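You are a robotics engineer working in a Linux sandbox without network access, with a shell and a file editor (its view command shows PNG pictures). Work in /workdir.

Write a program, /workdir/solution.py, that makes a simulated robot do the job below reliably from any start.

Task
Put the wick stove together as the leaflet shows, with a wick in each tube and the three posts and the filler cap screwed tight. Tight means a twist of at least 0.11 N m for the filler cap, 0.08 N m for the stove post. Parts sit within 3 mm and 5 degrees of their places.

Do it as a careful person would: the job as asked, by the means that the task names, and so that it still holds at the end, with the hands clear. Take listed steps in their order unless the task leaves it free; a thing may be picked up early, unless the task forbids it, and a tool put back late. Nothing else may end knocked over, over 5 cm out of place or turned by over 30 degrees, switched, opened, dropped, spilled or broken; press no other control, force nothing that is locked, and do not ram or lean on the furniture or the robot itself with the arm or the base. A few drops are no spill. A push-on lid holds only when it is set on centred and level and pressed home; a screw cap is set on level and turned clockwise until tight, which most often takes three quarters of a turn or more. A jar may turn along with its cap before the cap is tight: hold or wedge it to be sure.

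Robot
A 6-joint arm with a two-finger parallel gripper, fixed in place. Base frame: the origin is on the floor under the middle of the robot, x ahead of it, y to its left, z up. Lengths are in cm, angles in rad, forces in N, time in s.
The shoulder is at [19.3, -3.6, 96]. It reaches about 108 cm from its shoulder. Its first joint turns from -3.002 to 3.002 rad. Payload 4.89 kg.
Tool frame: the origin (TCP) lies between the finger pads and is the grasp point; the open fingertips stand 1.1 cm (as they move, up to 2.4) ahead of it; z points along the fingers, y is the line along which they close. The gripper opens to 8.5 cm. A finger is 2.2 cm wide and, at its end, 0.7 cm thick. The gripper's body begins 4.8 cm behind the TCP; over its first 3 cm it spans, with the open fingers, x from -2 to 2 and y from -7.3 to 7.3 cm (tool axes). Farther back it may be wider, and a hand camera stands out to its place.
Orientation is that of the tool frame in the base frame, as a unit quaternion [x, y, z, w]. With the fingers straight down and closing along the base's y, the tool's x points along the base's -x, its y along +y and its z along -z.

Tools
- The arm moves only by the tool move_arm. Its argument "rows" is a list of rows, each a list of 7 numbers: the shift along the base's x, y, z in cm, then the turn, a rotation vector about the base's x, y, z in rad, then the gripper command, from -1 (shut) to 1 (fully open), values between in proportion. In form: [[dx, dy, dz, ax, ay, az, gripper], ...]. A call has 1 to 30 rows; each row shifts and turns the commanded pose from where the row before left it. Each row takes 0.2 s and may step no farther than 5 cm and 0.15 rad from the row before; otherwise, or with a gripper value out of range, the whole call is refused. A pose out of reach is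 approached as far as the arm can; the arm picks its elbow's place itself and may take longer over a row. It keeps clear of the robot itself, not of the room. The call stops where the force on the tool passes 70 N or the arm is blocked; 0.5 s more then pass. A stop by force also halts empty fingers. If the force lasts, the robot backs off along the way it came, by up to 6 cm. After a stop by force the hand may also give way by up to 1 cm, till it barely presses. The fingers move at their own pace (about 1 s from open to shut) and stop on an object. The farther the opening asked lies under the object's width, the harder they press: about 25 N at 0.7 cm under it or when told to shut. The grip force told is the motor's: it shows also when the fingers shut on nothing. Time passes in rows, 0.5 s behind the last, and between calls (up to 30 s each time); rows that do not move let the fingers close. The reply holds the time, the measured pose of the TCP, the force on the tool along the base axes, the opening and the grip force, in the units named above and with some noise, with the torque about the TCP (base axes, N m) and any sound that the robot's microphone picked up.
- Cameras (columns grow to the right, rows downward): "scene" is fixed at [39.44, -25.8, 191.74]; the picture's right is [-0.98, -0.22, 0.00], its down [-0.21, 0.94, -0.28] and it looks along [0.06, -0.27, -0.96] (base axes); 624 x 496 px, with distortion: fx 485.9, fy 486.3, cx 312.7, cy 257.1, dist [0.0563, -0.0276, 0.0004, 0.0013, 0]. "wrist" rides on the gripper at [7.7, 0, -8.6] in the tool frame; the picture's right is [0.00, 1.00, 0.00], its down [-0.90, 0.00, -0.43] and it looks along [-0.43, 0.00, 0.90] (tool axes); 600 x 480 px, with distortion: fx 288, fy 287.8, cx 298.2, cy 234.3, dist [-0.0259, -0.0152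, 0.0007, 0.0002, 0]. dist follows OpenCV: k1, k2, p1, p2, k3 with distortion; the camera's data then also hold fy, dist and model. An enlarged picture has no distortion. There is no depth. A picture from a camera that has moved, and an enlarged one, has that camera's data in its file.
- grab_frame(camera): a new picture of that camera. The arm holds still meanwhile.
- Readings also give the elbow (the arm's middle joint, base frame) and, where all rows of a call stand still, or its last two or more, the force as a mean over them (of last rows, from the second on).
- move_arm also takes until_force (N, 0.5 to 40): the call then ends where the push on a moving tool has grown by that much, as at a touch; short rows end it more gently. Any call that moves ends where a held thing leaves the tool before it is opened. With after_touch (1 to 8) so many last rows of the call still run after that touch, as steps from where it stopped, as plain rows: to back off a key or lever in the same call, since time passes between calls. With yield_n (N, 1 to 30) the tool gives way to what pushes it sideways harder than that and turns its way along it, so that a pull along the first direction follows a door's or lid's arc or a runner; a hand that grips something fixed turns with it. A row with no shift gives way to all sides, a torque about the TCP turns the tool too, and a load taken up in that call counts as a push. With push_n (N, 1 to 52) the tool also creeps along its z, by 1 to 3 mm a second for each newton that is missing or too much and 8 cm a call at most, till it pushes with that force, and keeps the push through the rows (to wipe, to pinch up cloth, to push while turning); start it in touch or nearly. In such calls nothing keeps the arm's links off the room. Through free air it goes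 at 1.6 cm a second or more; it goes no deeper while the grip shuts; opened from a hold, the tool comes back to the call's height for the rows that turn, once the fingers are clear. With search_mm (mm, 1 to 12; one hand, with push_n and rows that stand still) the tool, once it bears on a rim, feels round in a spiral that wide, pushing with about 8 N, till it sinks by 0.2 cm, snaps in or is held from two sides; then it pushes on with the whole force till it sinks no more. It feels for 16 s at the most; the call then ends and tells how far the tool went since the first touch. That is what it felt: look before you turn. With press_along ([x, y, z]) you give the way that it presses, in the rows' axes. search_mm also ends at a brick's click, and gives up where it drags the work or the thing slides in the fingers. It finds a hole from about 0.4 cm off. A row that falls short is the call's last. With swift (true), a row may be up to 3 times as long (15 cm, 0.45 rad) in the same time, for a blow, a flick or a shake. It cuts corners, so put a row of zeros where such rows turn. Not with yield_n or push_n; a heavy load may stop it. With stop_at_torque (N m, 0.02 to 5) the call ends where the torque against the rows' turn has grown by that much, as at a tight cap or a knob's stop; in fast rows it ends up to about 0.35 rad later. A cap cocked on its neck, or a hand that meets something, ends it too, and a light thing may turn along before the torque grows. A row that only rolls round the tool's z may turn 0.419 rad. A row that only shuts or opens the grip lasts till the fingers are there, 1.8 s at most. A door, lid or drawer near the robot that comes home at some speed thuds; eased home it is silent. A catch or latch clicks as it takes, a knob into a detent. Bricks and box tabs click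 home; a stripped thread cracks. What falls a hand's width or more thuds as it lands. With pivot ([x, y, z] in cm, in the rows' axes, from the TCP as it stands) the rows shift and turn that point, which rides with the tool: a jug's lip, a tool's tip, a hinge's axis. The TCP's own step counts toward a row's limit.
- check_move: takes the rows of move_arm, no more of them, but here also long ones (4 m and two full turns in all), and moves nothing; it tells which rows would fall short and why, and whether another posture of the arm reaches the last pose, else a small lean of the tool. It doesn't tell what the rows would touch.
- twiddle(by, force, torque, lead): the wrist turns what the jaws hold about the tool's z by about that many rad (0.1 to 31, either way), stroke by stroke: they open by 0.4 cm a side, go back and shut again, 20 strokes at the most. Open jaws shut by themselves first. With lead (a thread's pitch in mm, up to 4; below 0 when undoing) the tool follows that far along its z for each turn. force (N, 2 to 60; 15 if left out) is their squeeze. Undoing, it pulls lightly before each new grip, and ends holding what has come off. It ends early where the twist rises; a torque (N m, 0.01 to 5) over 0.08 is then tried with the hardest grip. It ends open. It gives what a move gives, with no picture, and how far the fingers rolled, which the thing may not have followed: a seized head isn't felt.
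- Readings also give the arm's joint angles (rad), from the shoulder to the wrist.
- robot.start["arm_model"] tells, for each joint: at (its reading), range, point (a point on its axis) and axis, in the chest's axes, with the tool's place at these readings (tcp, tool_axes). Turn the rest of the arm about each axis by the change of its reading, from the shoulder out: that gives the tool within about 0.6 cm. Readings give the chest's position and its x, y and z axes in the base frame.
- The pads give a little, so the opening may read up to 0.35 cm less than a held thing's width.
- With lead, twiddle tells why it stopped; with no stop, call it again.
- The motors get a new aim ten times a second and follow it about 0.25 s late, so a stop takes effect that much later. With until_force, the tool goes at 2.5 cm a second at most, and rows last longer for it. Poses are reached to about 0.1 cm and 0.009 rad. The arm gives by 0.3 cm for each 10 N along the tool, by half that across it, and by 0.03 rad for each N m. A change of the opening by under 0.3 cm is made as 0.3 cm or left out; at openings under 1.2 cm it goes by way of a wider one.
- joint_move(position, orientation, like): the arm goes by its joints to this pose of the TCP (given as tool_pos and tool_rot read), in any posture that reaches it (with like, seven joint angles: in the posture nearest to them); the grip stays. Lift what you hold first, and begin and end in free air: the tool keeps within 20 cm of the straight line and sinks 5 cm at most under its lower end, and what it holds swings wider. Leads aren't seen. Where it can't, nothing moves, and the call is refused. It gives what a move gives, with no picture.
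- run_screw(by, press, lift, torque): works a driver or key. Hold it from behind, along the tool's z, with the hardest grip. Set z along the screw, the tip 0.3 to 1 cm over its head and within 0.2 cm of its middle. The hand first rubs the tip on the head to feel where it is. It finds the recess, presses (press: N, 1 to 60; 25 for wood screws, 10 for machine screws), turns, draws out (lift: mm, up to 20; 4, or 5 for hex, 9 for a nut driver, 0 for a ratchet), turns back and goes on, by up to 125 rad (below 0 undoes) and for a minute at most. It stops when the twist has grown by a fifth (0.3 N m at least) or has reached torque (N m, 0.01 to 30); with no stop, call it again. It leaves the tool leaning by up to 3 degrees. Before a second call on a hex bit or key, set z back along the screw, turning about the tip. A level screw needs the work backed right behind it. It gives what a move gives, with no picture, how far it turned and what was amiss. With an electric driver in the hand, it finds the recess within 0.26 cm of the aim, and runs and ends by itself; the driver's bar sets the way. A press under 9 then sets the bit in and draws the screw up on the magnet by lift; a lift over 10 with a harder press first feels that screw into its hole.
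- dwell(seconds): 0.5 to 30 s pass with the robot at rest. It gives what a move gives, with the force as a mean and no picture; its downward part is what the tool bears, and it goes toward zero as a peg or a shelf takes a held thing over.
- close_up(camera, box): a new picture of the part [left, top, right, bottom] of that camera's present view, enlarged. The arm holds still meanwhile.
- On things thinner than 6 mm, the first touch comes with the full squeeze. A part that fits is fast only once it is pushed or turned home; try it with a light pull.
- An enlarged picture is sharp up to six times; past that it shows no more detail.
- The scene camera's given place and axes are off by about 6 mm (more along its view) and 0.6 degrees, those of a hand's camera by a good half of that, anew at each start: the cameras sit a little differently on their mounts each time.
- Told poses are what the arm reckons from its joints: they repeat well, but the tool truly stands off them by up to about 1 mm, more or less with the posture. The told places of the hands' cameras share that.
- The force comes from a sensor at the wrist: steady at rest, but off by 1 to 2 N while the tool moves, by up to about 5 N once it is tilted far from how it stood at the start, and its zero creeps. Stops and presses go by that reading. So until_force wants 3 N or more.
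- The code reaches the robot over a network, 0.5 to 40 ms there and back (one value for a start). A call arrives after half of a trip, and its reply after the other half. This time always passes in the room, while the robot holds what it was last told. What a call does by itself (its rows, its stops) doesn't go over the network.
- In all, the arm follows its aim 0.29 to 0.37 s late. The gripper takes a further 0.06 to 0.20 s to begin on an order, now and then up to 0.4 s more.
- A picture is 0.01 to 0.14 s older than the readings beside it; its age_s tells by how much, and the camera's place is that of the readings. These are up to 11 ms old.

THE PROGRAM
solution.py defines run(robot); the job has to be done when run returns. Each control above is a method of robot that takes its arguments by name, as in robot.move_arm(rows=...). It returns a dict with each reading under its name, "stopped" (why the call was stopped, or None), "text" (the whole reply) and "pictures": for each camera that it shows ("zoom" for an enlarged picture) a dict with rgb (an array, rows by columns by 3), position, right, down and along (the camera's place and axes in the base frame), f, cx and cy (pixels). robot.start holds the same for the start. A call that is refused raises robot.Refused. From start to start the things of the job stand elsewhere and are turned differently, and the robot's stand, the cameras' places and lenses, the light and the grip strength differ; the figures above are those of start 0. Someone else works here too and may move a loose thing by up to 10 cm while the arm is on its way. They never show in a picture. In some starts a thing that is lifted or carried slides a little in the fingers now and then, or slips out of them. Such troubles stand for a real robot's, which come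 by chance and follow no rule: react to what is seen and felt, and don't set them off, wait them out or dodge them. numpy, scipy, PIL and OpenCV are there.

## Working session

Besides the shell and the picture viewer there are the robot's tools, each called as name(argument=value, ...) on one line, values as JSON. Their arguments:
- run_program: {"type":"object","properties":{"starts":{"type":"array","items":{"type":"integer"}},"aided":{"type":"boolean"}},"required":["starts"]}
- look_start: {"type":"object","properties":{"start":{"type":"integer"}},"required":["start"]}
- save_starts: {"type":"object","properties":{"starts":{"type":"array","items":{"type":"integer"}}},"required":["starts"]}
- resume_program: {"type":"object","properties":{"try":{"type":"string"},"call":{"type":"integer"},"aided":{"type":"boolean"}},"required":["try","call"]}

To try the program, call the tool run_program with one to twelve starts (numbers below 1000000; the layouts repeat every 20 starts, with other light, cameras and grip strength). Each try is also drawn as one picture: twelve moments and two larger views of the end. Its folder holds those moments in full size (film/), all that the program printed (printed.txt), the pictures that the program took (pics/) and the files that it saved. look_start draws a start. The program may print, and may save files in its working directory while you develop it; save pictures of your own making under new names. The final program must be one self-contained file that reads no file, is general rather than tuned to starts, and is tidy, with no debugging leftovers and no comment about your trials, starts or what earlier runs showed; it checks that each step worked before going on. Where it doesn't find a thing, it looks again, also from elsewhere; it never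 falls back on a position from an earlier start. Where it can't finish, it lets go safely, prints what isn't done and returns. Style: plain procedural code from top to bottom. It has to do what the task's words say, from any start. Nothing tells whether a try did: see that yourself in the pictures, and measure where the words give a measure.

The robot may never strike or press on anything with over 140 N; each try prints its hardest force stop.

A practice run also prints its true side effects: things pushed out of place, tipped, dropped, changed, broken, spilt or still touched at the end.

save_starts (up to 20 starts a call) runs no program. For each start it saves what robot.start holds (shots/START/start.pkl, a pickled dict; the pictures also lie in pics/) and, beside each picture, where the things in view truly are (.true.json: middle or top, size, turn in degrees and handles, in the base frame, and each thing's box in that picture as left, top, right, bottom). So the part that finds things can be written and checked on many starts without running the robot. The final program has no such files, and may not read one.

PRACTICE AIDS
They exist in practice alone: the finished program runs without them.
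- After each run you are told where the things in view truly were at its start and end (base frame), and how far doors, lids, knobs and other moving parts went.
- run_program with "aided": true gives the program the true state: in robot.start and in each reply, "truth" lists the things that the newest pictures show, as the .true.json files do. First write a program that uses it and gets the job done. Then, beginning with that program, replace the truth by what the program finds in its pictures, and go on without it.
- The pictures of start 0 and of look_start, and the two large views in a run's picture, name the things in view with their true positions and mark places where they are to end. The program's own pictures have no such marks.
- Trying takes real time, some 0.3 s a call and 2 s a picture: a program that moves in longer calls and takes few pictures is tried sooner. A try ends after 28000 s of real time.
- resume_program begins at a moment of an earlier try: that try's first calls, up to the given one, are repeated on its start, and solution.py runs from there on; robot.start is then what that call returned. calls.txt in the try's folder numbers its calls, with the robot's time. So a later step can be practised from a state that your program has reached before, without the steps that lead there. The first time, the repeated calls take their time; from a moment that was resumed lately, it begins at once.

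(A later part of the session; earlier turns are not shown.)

View /workdir/view/a0.png

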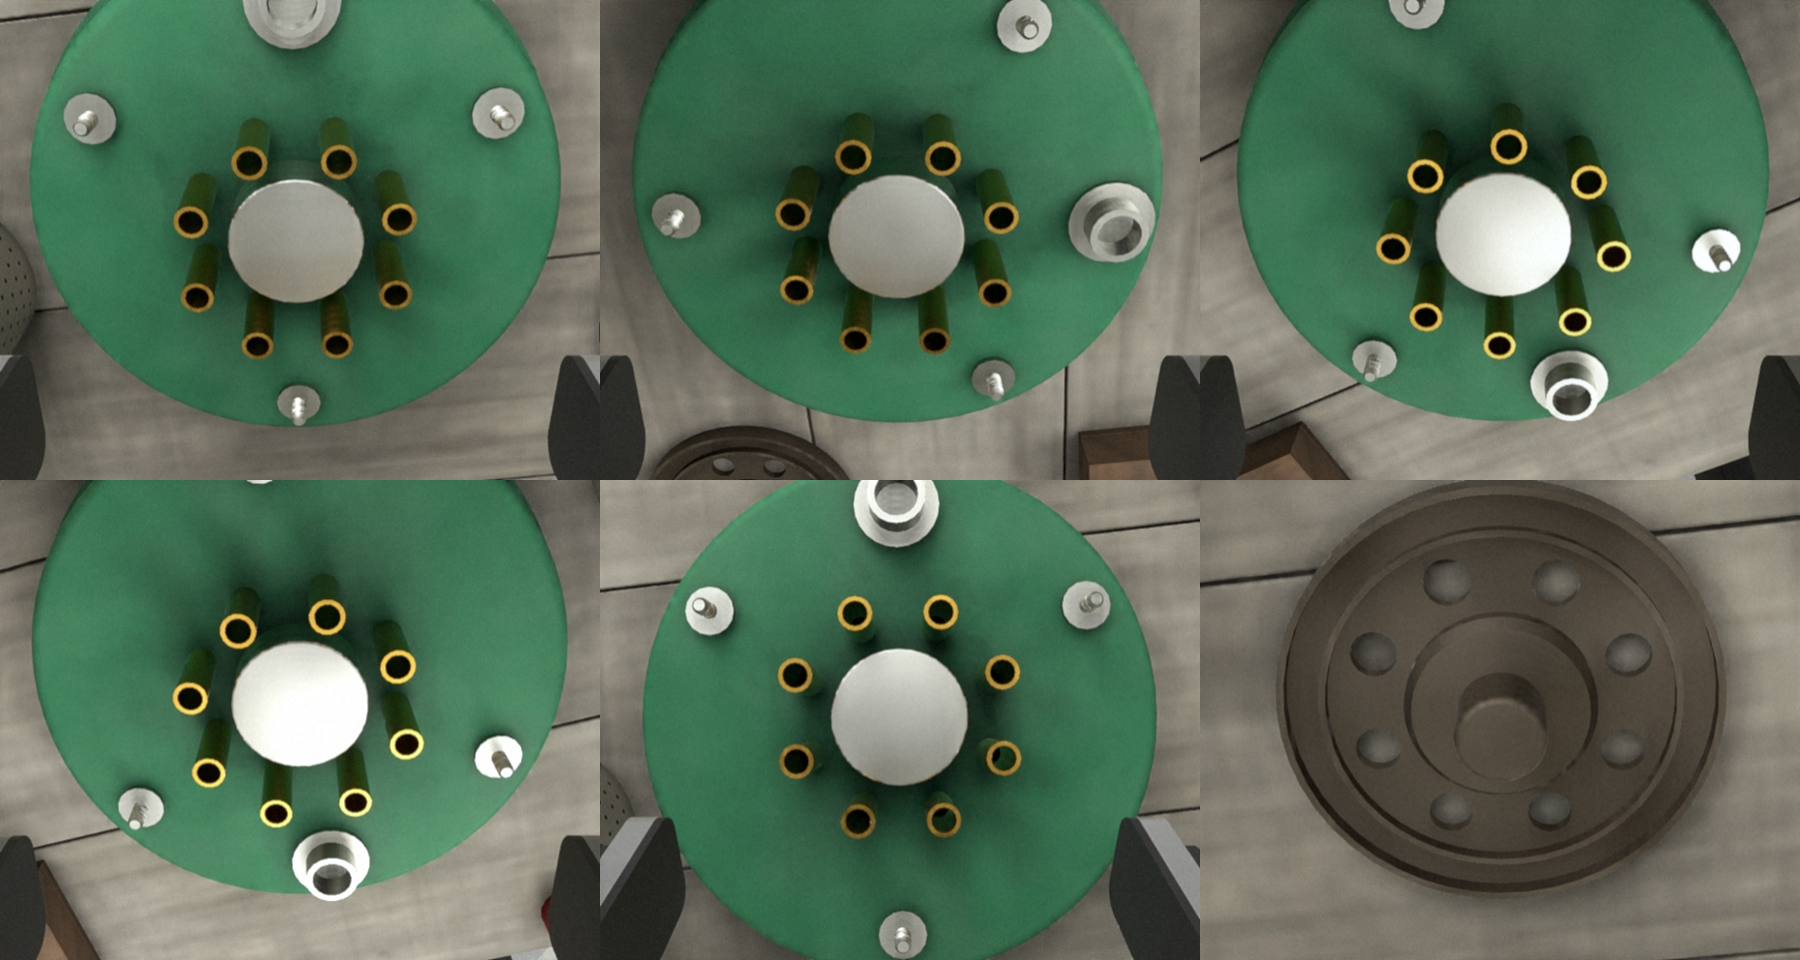

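View /workdir/view/a1.png

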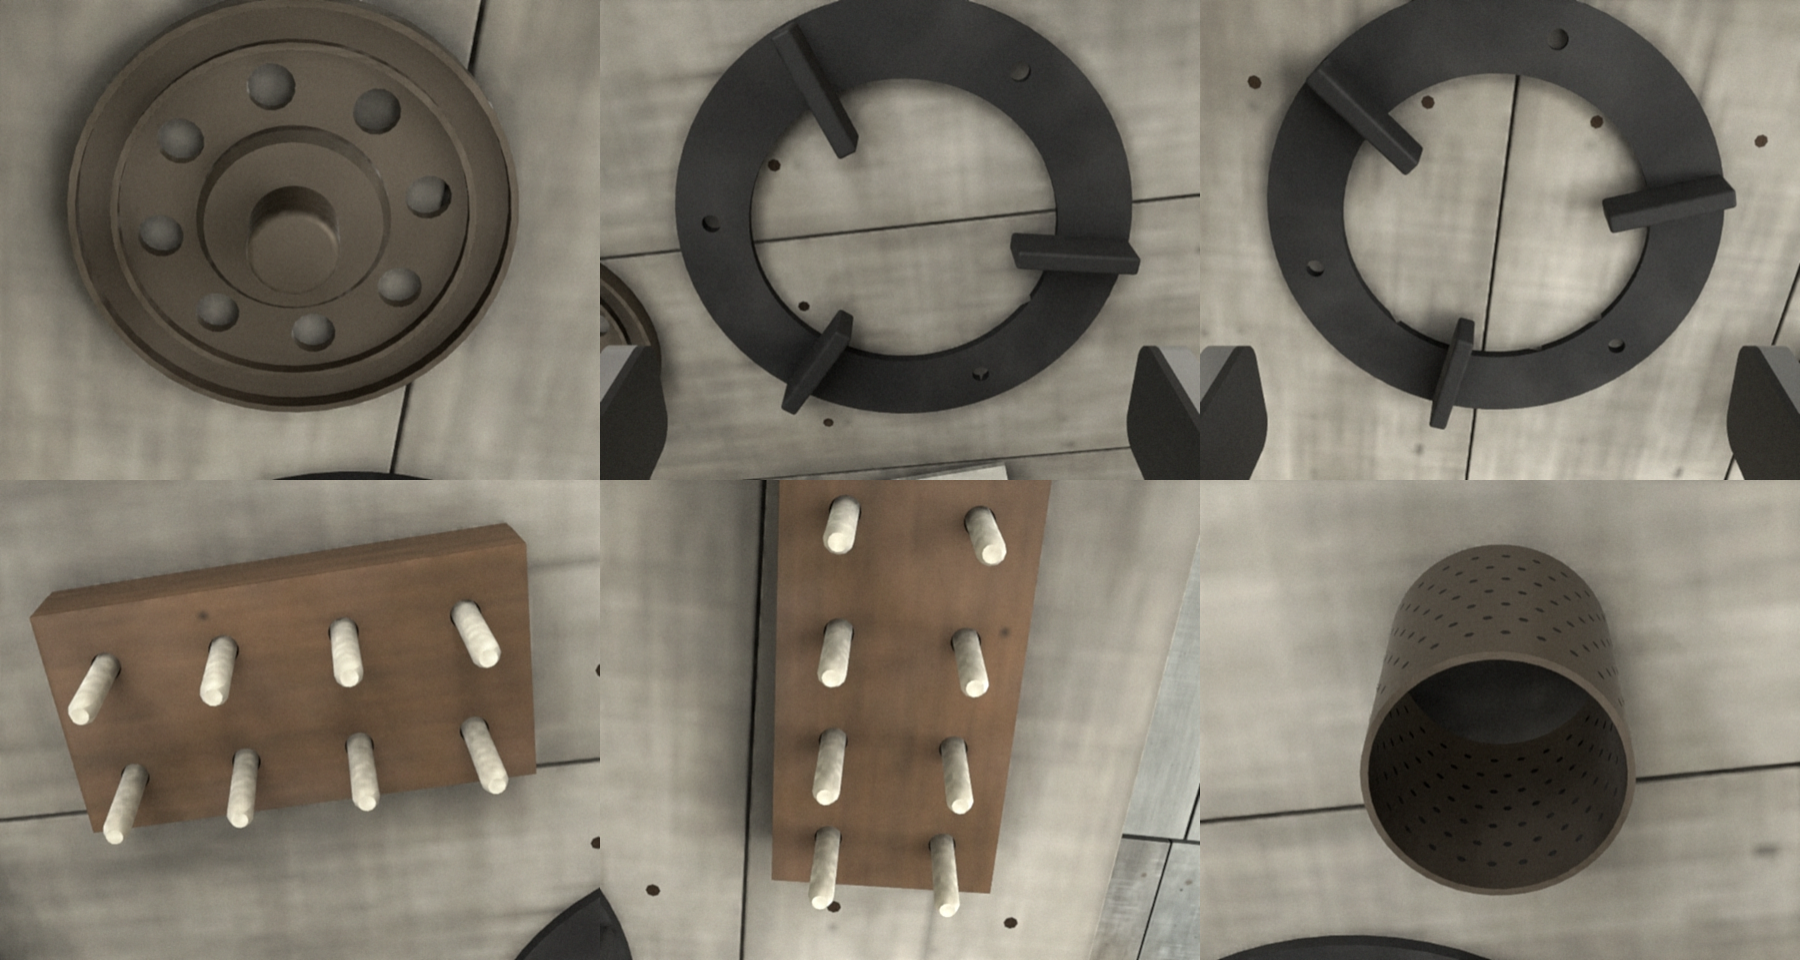

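View /workdir/view/a2.png

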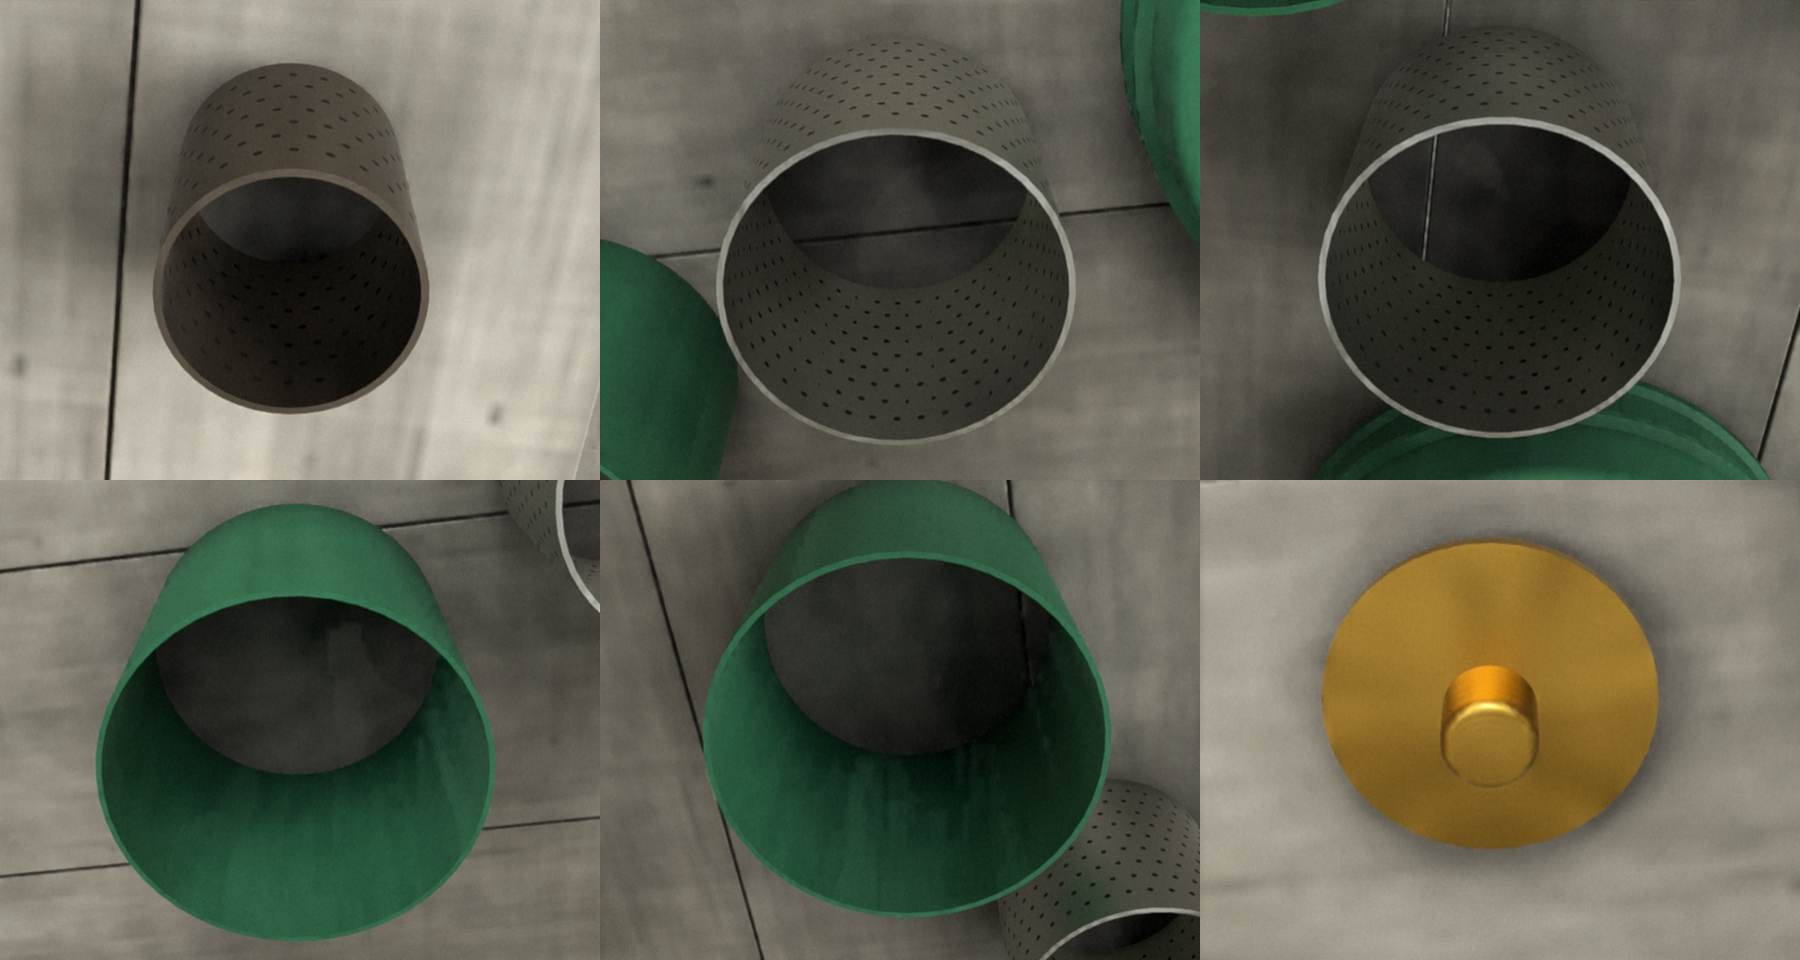

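View /workdir/view/a3.png

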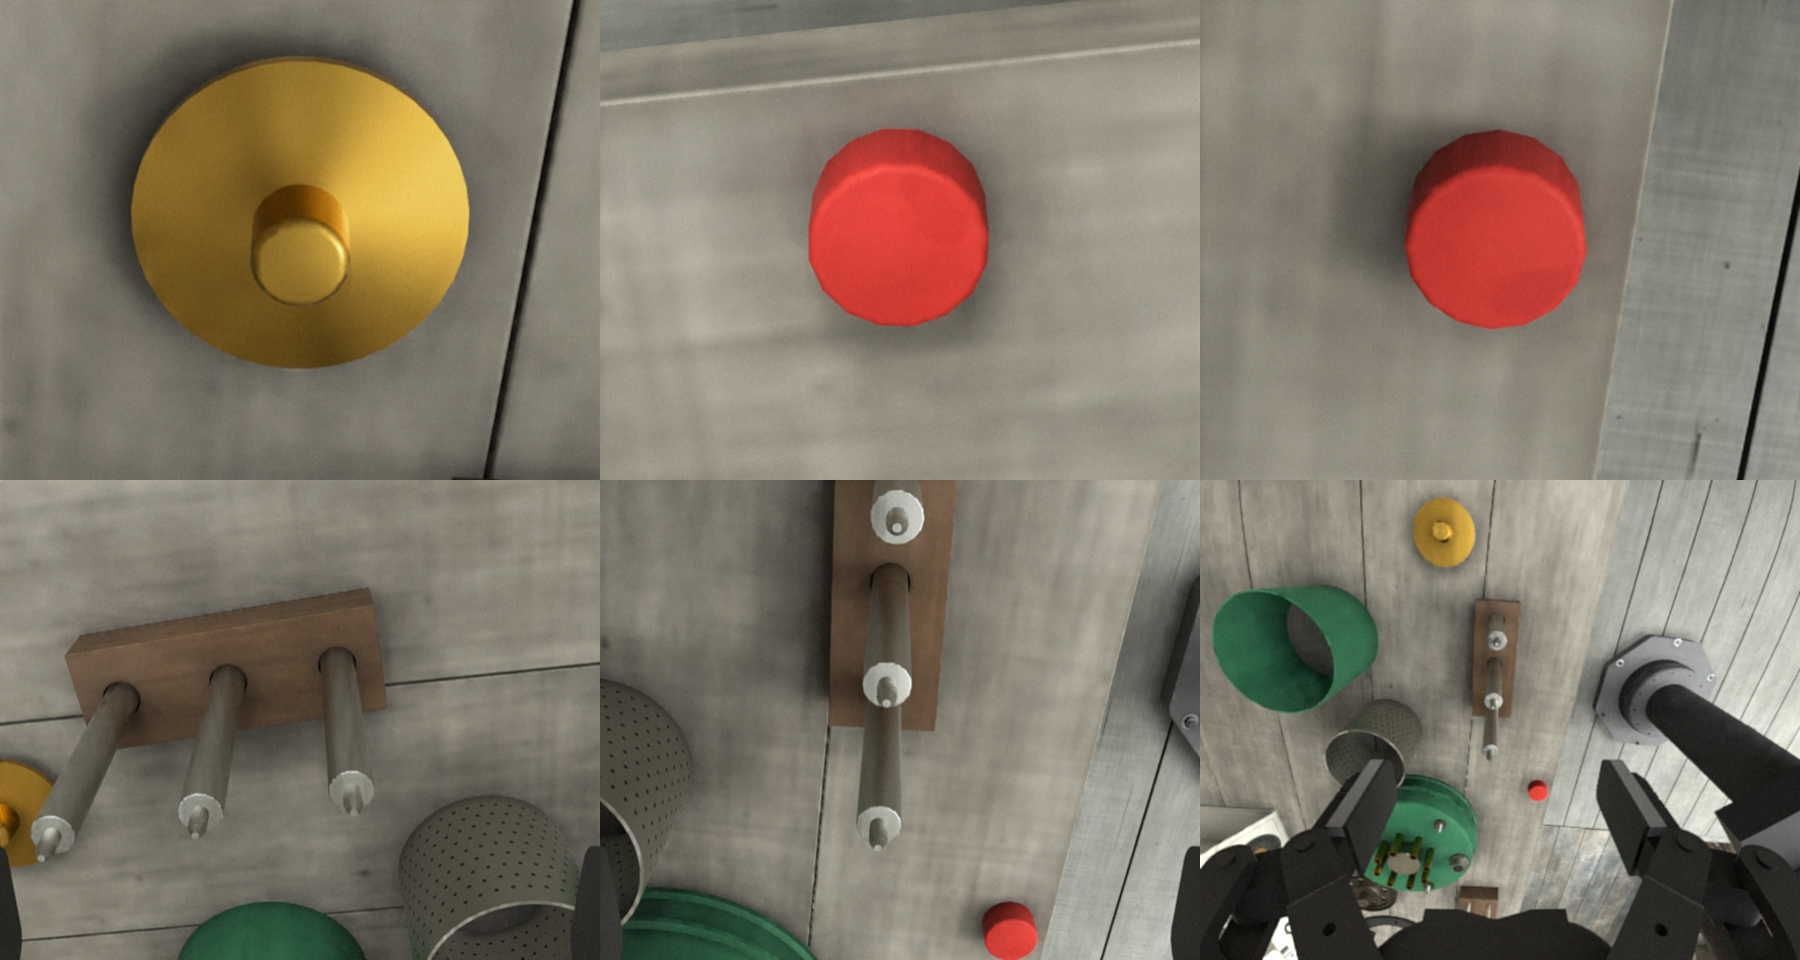

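```bash
cd /workdir; cat > dev/geo.py <<'E'
import numpy as np, cv2, pickle
from scipy.spatial.transform import Rotation as Rot
from scipy.optimize import least_squares
def mkview(p):
    return dict(rgb=p['rgb'],C0=np.array(p['position'],float),R0=np.array([p['right'],p['down'],p['along']],float),f=p['f'],cx=p['cx'],cy=p['cy'])
def cam(v,he):
    u,_,w=np.linalg.svd(v['R0']); R0=u@w
    return v['C0']+R0.T@he[:3], Rot.from_rotvec(he[3:6]).as_matrix()@R0
def proj(v,P,he):
    C,R=cam(v,he); q=(np.asarray(P)-C)@R.T
    f=v['f']*(1+(he[6] if len(he)>6 else 0))
    return np.stack([f*q[...,0]/q[...,2]+v['cx'],f*q[...,1]/q[...,2]+v['cy']],-1)
def back(v,uv,z,he):
    C,R=cam(v,he); uv=np.asarray(uv,float)
    d=np.stack([(uv[...,0]-v['cx'])/v['f'],(uv[...,1]-v['cy'])/v['f'],np.ones(uv.shape[:-1])],-1)@R
    return C+d*((z-C[2])/d[...,2])[...,None]
def circ(c,r,n=90):
    a=np.arange(n)*2*np.pi/n
    return np.asarray(c)+r*np.stack([np.cos(a),np.sin(a),0*a],-1)
def ortho(v,c,z,half,res,he):
    g=np.arange(-half,half+1e-9,res)
    X,Y=np.meshgrid(c[0]+g,c[1]-g)
    uv=proj(v,np.stack([X,Y,0*X+z],-1),he).astype(np.float32)
    return cv2.remap(v['rgb'],uv[...,0],uv[...,1],cv2.INTER_CUBIC)
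E
cat > dev/t1.py <<'E'
from geo import *
log=pickle.load(open('../runs/005_start2/log.pkl','rb'))
V=[mkview(l[3]) for l in log if l[0]=='tank']
obs=[]
he=np.zeros(6)
for v in V:
    im=cv2.GaussianBlur(v['rgb'].astype(np.float32),(0,0),0.8)
    m=((im[...,0]-im[...,2])>25)&(im[...,0]>im[...,1])
    n,l,st,c=cv2.connectedComponentsWithStats(m.astype(np.uint8))
    pts=[]
    for i in range(1,n):
        if st[i,4]<120: continue
        p=back(v,c[i],82.2,he)
        if np.linalg.norm(p[:2]-[57.3,-50.7])>5: continue
        # refine: inner edge
        cc=c[i].copy()
        for it in range(3):
            a=np.arange(48)*2*np.pi/48; r=np.arange(5,22,0.25)
            x=(cc[0]+np.cos(a)[:,None]*r).astype(np.float32); y=(cc[1]+np.sin(a)[:,None]*r).astype(np.float32)
            pr=cv2.remap(im[...,0].copy(),x,y,cv2.INTER_LINEAR)
            g=np.gradient(pr,axis=1)
            k=g.argmax(1); k2=g.argmin(1)
            e=cv2.fitEllipse(np.stack([x[np.arange(48),k],y[np.arange(48),k]],-1))
            e2=cv2.fitEllipse(np.stack([x[np.arange(48),k2],y[np.arange(48),k2]],-1))
            cc=(np.array(e[0])+e2[0])/2
        d=np.dot(p-v['C0'],v['R0'][2])
        pts.append((cc,max(e[1])*d/v['f'],max(e2[1])*d/v['f']))
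    P=back(v,np.array([p[0] for p in pts]),82.2,he)
    c=P.mean(0); ang=np.degrees(np.arctan2(*(P-c)[:,1::-1].T))%360
    o=np.argsort(ang)
    print(len(pts),c.round(2),ang[o].round(1),np.linalg.norm(P-c,axis=1).mean().round(3),np.mean([p[1:] for p in pts],0))
    obs.append(np.array([pts[i][0] for i in o]))
def res(x,sel,usef):
    he=np.r_[x[:6],x[11]*usef]; a=x[9]+np.arange(8)*np.pi/4
    P=x[6:9]+x[10]*np.stack([np.cos(a),np.sin(a),0*a],-1)
    return np.r_[np.concatenate([(proj(V[i],P,he)-obs[i]).ravel() for i in sel]),x[:3]/3,x[11]]
for sel in ([0,1,2,3,4],[0,1,2,3]):
  for usef in (0,1):
    s=least_squares(res,np.r_[np.zeros(6),57.3,-50.7,82.2,np.radians(16),3.5,0],args=(sel,usef))
    print(s.x.round(4),np.degrees(s.x[9]),s.fun[:-4].std())
    print(s.fun[:-4].reshape(-1,8,2).mean(1).round(2).tolist())
E
cd dev; python3 t1.py
```

```text
9 [ 57.23 -50.72  82.2 ] [ 17.7  64.1 108.9 152.4 195.6 239.3 284.2 330.7 351.9] 3.414 [0.84719424 1.16495401]
8 [ 57.16 -51.03  82.2 ] [ 16.5  61.6 106.6 151.6 196.6 241.6 286.6 331.5] 3.673 [0.79832553 1.12907453]
8 [ 57.44 -51.02  82.2 ] [ 16.5  61.6 106.6 151.5 196.5 241.6 286.6 331.6] 3.683 [0.79684748 1.13729215]
8 [ 57.46 -50.97  82.2 ] [ 16.5  61.6 106.5 151.5 196.5 241.6 286.6 331.5] 3.689 [0.79342873 1.13900339]
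8 [ 57.13 -50.75  82.2 ] [ 16.6  61.6 106.6 151.6 196.6 241.6 286.6 331.6] 3.692 [0.80411888 1.13298398]Traceback (most recent call last):
  File "/workdir/dev/t1.py", line 39, in <module>
    s=least_squares(res,np.r_[np.zeros(6),57.3,-50.7,82.2,np.radians(16),3.5,0],args=(sel,usef))
    return func(*args, **kwargs)
    vector_fun = VectorFunction(
        fun_wrapped,
    ...<6 lines>...
        workers=workers
    )
    self._update_fun()
    ~~~~~~~~~~~~~~~~^^
    self.f = self.fun_wrapped(xp_copy(self.x))
             ~~~~~~~~~~~~~~~~^^^^^^^^^^^^^^^^^
    return np.atleast_1d(self.fun(x))
                         ~~~~~~~~^^^
    return self.f(x, *self.args, **self.kwargs)
           ~~~~~~^^^^^^^^^^^^^^^^^^^^^^^^^^^^^^
  File "/workdir/dev/t1.py", line 36, in res
    return np.r_[np.concatenate([(proj(V[i],P,he)-obs[i]).ravel() for i in sel]),x[:3]/3,x[11]]
                                  ~~~~~~~~~~~~~~~^~~~~~~
ValueError: operands could not be broadcast together with shapes (8,2) (9,2) 
```

```bash
cd /workdir/dev; sed -i 's/    obs.append(np.array(\[pts\[i\]\[0\] for i in o\]))/    obs.append(np.array([pts[i][0] for i in o[:8]]))/' t1.py; python3 t1.py; python3 - <<'E'
import pickle,numpy as np
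from scipy.spatial.transform import Rotation as Rot
log=pickle.load(open('../runs/005_start2/log.pkl','rb'))
o=[]
for n,p,q,z in log:
    R=Rot.from_quat(q).as_matrix()
    o.append(np.r_[R.T@(z['position']-p),R.T@z['right'],R.T@z['along']])
o=np.array(o); print(o.mean(0).round(4),o.std(0).round(4))
E
```

```text
9 [ 57.23 -50.72  82.2 ] [ 17.7  64.1 108.9 152.4 195.6 239.3 284.2 330.7 351.9] 3.414 [0.84719424 1.16495401]
8 [ 57.16 -51.03  82.2 ] [ 16.5  61.6 106.6 151.6 196.6 241.6 286.6 331.5] 3.673 [0.79832553 1.12907453]
8 [ 57.44 -51.02  82.2 ] [ 16.5  61.6 106.6 151.5 196.5 241.6 286.6 331.6] 3.683 [0.79684748 1.13729215]
8 [ 57.46 -50.97  82.2 ] [ 16.5  61.6 106.5 151.5 196.5 241.6 286.6 331.5] 3.689 [0.79342873 1.13900339]
8 [ 57.13 -50.75  82.2 ] [ 16.6  61.6 106.6 151.6 196.6 241.6 286.6 331.6] 3.692 [0.80411888 1.13298398]
[ 4.68000e-02  1.16500e-01 -2.29500e-01  1.80000e-03 -1.50000e-03
  2.00000e-03  5.72818e+01 -5.08260e+01  8.21184e+01  2.91700e-01
  3.74380e+00  0.00000e+00] 16.71533191848477 0.20632346899565937
[[0.04, 0.06], [-0.02, -0.1], [0.02, 0.34], [-0.03, -0.29], [-0.0, -0.01]]
[ 4.27000e-02  1.78900e-01 -4.58000e-02 -8.00000e-04 -1.70000e-03
  2.20000e-03  5.72831e+01 -5.08304e+01  8.21400e+01  2.91900e-01
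  3.82180e+00 -2.94000e-02] 16.725989555472953 0.1806521008488852
[[0.09, 0.06], [-0.06, -0.16], [-0.04, 0.25], [0.02, -0.14], [-0.01, -0.0]]
[ 1.41400e-01 -1.25200e-01 -5.06900e-01  0.00000e+00  2.20000e-03
 -4.10000e-03  5.72814e+01 -5.08337e+01  8.14890e+01  2.84700e-01
  3.86960e+00  0.00000e+00] 16.311380542805107 0.18170896438668377
[[0.08, 0.12], [0.02, -0.21], [-0.06, 0.15], [-0.03, -0.06]]
[ 1.46700e-01 -8.24000e-02 -3.53000e-01 -4.00000e-04  2.40000e-03
 -4.60000e-03  5.72814e+01 -5.08338e+01  8.15641e+01  2.84100e-01
  3.87140e+00 -9.30000e-03] 16.280111745499745 0.18090142175972954
[[0.08, 0.11], [0.01, -0.21], [-0.06, 0.15], [-0.03, -0.06]]
[ 7.6322e+00 -8.3000e-03 -8.4582e+00  2.0000e-04  1.0000e+00 -5.0000e-04
 -4.2900e-01  5.0000e-04  9.0330e-01] [0.0326 0.0663 0.0249 0.0007 0.     0.0023 0.0011 0.002  0.0005]
```

```bash
cd /workdir/dev; python3 - <<'E'
import pickle,numpy as np
from scipy.spatial.transform import Rotation as Rot
np.set_printoptions(suppress=True,precision=4,linewidth=200)
for s in range(20):
    d=pickle.load(open(f'../shots/{s}/start.pkl','rb'))
    R=np.array(d['arm_model']['tool_axes']).T
    z=d['pictures']['wrist']; sc=d['pictures']['scene']
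    print(s,R.T@(z['position']-np.array(d['tool_pos'])),R.T@z['right'],R.T@z['along'],z['f'],z['fy'],z['cx'],z['cy'],z['dist'][:2],'|',sc['f'],d['width'])
E
```

```text
0 [ 7.7401  0.0521 -8.4801] [0.001 1.    0.   ] [-0.4297  0.0004  0.903 ] 288.0 287.8 298.2 234.3 [-0.0259 -0.0152] | 485.9 8.52
1 [ 7.75   -0.0331 -8.51  ] [-0.0008  1.     -0.0001] [-0.4308 -0.0003  0.9025] 288.0 287.8 298.2 234.3 [-0.0259 -0.0152] | 676.9 8.52
2 [ 7.5692  0.0009 -8.4608] [0.0003 1.     0.0001] [-0.428   0.      0.9037] 288.0 287.8 298.2 234.3 [-0.0259 -0.0152] | 631.3 8.52
3 [ 7.6285 -0.0483 -8.4423] [-0.001   1.     -0.0007] [-0.4316  0.0002  0.9021] 288.0 287.8 298.2 234.3 [-0.0259 -0.0152] | 622.5 8.5
4 [ 7.7351  0.0534 -8.5154] [0.0018 1.     0.0002] [-0.43    0.0006  0.9027] 288.0 287.8 298.2 234.3 [-0.0259 -0.0152] | 602.5 8.53
5 [ 7.7617 -0.0553 -8.4384] [ 0.0016  1.     -0.002 ] [-0.4305  0.0025  0.9026] 288.0 287.8 298.2 234.3 [-0.0259 -0.0152] | 528.2 8.51
6 [ 7.6208  0.0599 -8.4493] [-0.0007  1.      0.0004] [-0.4292 -0.0007  0.9032] 288.0 287.8 298.2 234.3 [-0.0259 -0.0152] | 508.9 8.51
7 [ 7.7608  0.0437 -8.4492] [0.0006 1.     0.0017] [-0.4307 -0.0013  0.9025] 288.0 287.8 298.2 234.3 [-0.0259 -0.0152] | 550.3 8.51
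8 [ 7.6724 -0.0888 -8.4477] [ 0.0002  1.     -0.0009] [-0.4308  0.0011  0.9025] 288.0 287.8 298.2 234.3 [-0.0259 -0.0152] | 553.8 8.53
9 [ 7.6092  0.0426 -8.4707] [0.0005 1.     0.0018] [-0.4303 -0.0014  0.9026] 288.0 287.8 298.2 234.3 [-0.0259 -0.0152] | 489.0 8.53
10 [ 7.6417 -0.0307 -8.4785] [0.0023 1.     0.0001] [-0.4309  0.0009  0.9024] 288.0 287.8 298.2 234.3 [-0.0259 -0.0152] | 517.4 8.53
11 [ 7.59    0.0199 -8.47  ] [0.     1.     0.0003] [-0.4314 -0.0002  0.9022] 288.0 287.8 298.2 234.3 [-0.0259 -0.0152] | 567.4 8.53
12 [ 7.6317 -0.0345 -8.4985] [-0.0025  1.     -0.0006] [-0.43   -0.0005  0.9028] 288.0 287.8 298.2 234.3 [-0.0259 -0.0152] | 518.4 8.51
13 [ 7.6482 -0.0079 -8.4607] [0.0001 1.     0.0005] [-0.4305 -0.0004  0.9026] 288.0 287.8 298.2 234.3 [-0.0259 -0.0152] | 515.2 8.52
14 [ 7.7252 -0.028  -8.5153] [0.0006 1.     0.0006] [-0.4306 -0.0003  0.9025] 288.0 287.8 298.2 234.3 [-0.0259 -0.0152] | 525.8 8.52
15 [ 7.6834  0.0709 -8.4269] [0.0004 1.     0.0005] [-0.4296 -0.0003  0.903 ] 288.0 287.8 298.2 234.3 [-0.0259 -0.0152] | 543.8 8.5
16 [ 7.6534  0.0419 -8.4569] [ 0.0008  1.     -0.0009] [-0.4316  0.0011  0.9021] 288.0 287.8 298.2 234.3 [-0.0259 -0.0152] | 432.3 8.51
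17 [ 7.6475 -0.0546 -8.5223] [0.0008 1.     0.0015] [-0.4297 -0.001   0.903 ] 288.0 287.8 298.2 234.3 [-0.0259 -0.0152] | 605.5 8.52
18 [ 7.5916  0.0155 -8.4376] [-0.0001  1.     -0.    ] [-0.4302 -0.0001  0.9026] 288.0 287.8 298.2 234.3 [-0.0259 -0.0152] | 576.1 8.53
19 [ 7.5665 -0.0189 -8.4421] [-0.0005  1.     -0.0004] [-0.4317  0.0002  0.902 ] 288.0 287.8 298.2 234.3 [-0.0259 -0.0152] | 567.9 8.53
```

```bash
cd /workdir/dev; python3 - <<'E'
import pickle,numpy as np
from scipy.spatial.transform import Rotation as Rot
np.set_printoptions(suppress=True,precision=3,linewidth=200)
log=pickle.load(open('../runs/005_start2/log.pkl','rb'))
Rc=np.array([[0,1,0],[-0.9026,0,-0.4305],[-0.4305,0,0.9026]])
for n,p,q,z in log:
    R=(Rc.T@np.array([z['right'],z['down'],z['along']])).T
    Rq=Rot.from_quat(q).as_matrix()
    print(n,p,z['position']-p-R@[7.67,0,-8.47],R.T@(z['position']-p),Rot.from_matrix(R@Rq.T).as_rotvec())
E
```

```text
tank [55.09, -48.06, 95.33] [ 0.06  -0.    -0.039] [ 7.633  0.047 -8.432] [ 0.001  0.003 -0.   ]
tank [54.59, -52.97, 95.42] [ 0.055  0.03  -0.06 ] [ 7.609 -0.013 -8.409] [ 0.     0.002 -0.001]
tank [58.56, -53.91, 95.37] [ 0.049 -0.007 -0.002] [ 7.694 -0.044 -8.47 ] [-0.001  0.004 -0.001]
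tank [58.78, -53.31, 95.37] [ 0.067 -0.006  0.023] [ 7.707 -0.056 -8.492] [-0.001  0.004 -0.   ]
tank [59.19, -53.35, 91.34] [ 0.099 -0.043 -0.014] [ 7.578  0.052 -8.499] [0.    0.003 0.   ]
plate [76.0, -40.16, 91.13] [ 0.057 -0.031  0.028] [ 7.612  0.026 -8.498] [0.001 0.002 0.001]
plate [75.97, -47.05, 91.12] [ 0.074 -0.028 -0.036] [ 7.647 -0.076 -8.435] [ 0.001  0.003 -0.001]
ring [85.96, -24.57, 90.71] [ 0.05   0.038 -0.027] [ 7.67   0.064 -8.444] [0.001 0.003 0.   ]
ring [86.01, -31.32, 90.78] [ 0.022 -0.033 -0.026] [ 7.683 -0.039 -8.445] [-0.     0.004  0.001]
wicks [62.85, -22.87, 91.76] [ 0.012 -0.008 -0.005] [ 7.656  0.005 -8.465] [0.    0.002 0.   ]
wicks [62.83, -28.39, 91.99] [ 0.046 -0.008 -0.057] [ 7.648 -0.04  -8.415] [0.001 0.004 0.   ]
narrow [77.8, -7.24, 93.62] [ 0.071  0.036 -0.067] [ 7.657  0.079 -8.403] [0.003 0.003 0.001]
narrow [77.81, -14.19, 93.59] [ 0.04  -0.011 -0.032] [ 7.654 -0.038 -8.438] [-0.     0.001  0.001]
middle [44.03, -61.93, 96.49] [ 0.051 -0.002 -0.032] [ 7.636  0.037 -8.439] [-0.     0.002  0.   ]
middle [44.23, -70.07, 96.42] [ 0.067 -0.03  -0.008] [ 7.652 -0.072 -8.463] [0.001 0.002 0.   ]
jacket [39.96, -75.57, 97.53] [ 0.061  0.007 -0.029] [ 7.639  0.053 -8.439] [0.    0.003 0.   ]
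jacket [39.88, -82.17, 97.43] [ 0.054  0.01  -0.017] [ 7.621 -0.023 -8.452] [-0.001  0.003 -0.   ]
spreader [21.17, -73.86, 94.81] [ 0.063  0.023 -0.044] [ 7.648  0.064 -8.425] [-0.     0.002  0.001]
spreader [21.21, -83.49, 94.83] [ 0.076 -0.027 -0.037] [ 7.645 -0.076 -8.435] [-0.     0.004 -0.001]
cap [33.64, -40.33, 92.43] [ 0.038 -0.    -0.049] [ 7.645  0.03  -8.422] [0.001 0.003 0.001]
cap [33.61, -48.58, 92.44] [0.035 0.014 0.006] [ 7.637 -0.018 -8.477] [0.    0.004 0.001]
posts [27.83, -57.93, 100.49] [ 0.046  0.017 -0.038] [ 7.654  0.047 -8.432] [-0.001  0.002  0.001]
posts [27.85, -66.12, 100.46] [ 0.069 -0.017 -0.045] [ 7.643 -0.065 -8.426] [0.    0.002 0.001]
```

```bash
cd /workdir
cat > solution.py <<'E'
import numpy as np, cv2, pickle, time, os
from scipy.spatial.transform import Rotation as Rot
np.set_printoptions(suppress=True,precision=4,linewidth=200)
DOWN=np.diag([-1.,1,-1])
def run(robot):
    S={'r':robot.start}
    log=[]
    def pose():
        return np.array(S['r']['tool_pos']), Rot.from_quat(S['r']['tool_rot']).as_matrix()
    S['p'],S['R']=pose()
    def goto(p,R,g=1,show=False):
        p0,R0=S['p'],S['R']
        d=np.array(p)-p0; w=Rot.from_matrix(R@R0.T).as_rotvec()
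        n=int(max(np.linalg.norm(d)/4.5,np.linalg.norm(w)/0.14,0))+1
        rows=[[float(x) for x in [*(d/n),*(w/n),g]]]*n
        for i in range(0,n,30):
            S['r']=robot.move_arm(rows=rows[i:i+30])
        S['p'],S['R']=np.array(p,float),R
        p1,R1=pose()
        print('goto',n,'err',np.round(p1-p,2),np.round(Rot.from_matrix(R1@R.T).as_rotvec(),4),S['r']['clock'],S['r']['stopped'],S['r']['ft_force'],S['r']['wrist_torque'])
    def yaw(a): return Rot.from_euler('z',a).as_matrix()@DOWN
    def look(name,target,a,dist,rad,tilt=0,off=(0,0,0),settle=0):
        R=yaw(a)@Rot.from_euler('y',tilt).as_matrix()
        al=R@np.array([-0.43,0,0.903])
        cam=np.array(target)-al*dist+off
        goto(cam-R@np.array([7.7,0,-8.5]),R)
        for i in range(settle): goto(S['p'],S['R'])
        q=np.array([[0,1,0],[-0.9026,0,-0.4305],[-0.4305,0,0.9026]])@R.T@(target-cam)
        u,v=298+288*q[0]/q[2],234+288*q[1]/q[2]
        h=288*rad/q[2]
        r=robot.close_up(camera='wrist',box=[u-h*1.25,v-h,u+h*1.25,v+h])
        log.append((name,S['r']['tool_pos'],S['r']['tool_rot'],r['pictures']['zoom'],S['p'],S['R']))
    T={t['name']:t for t in robot.start['truth']}
    p,R=pose()
    goto([p[0],p[1],108],R)
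    tank=np.array(T['stove tank']['centre'])+[0,0,4.5]
    look('tank',tank,-0.9,22,5,settle=3)
    for d in ([.05,0,0],[.05,0,0],[0,.05,0],[0,.05,0],[0,0,.05],[0,0,.05]): goto(S['p']+d,S['R'])
    for a in (-0.9,0.6,1.7,-0.3,-2.4,-3.5,-2.0):
        look('tank',tank,a,19,5,settle=1)
        look('tank',tank,a,34,5,settle=1)
    for off in ((8,0,0),(-8,0,0),(0,8,0),(0,-8,0)):
        look('tank',tank,-0.9,26,5,off=off,settle=1)
    for a in (-0.9,0.3,-2.1):
        look('tank',tank,a,22,5,0.44,settle=1)
        look('tank',tank,a,22,5,-0.5,settle=1)
    pickle.dump(log,open('log.pkl','wb'))
E
```

```text
(no output)
```

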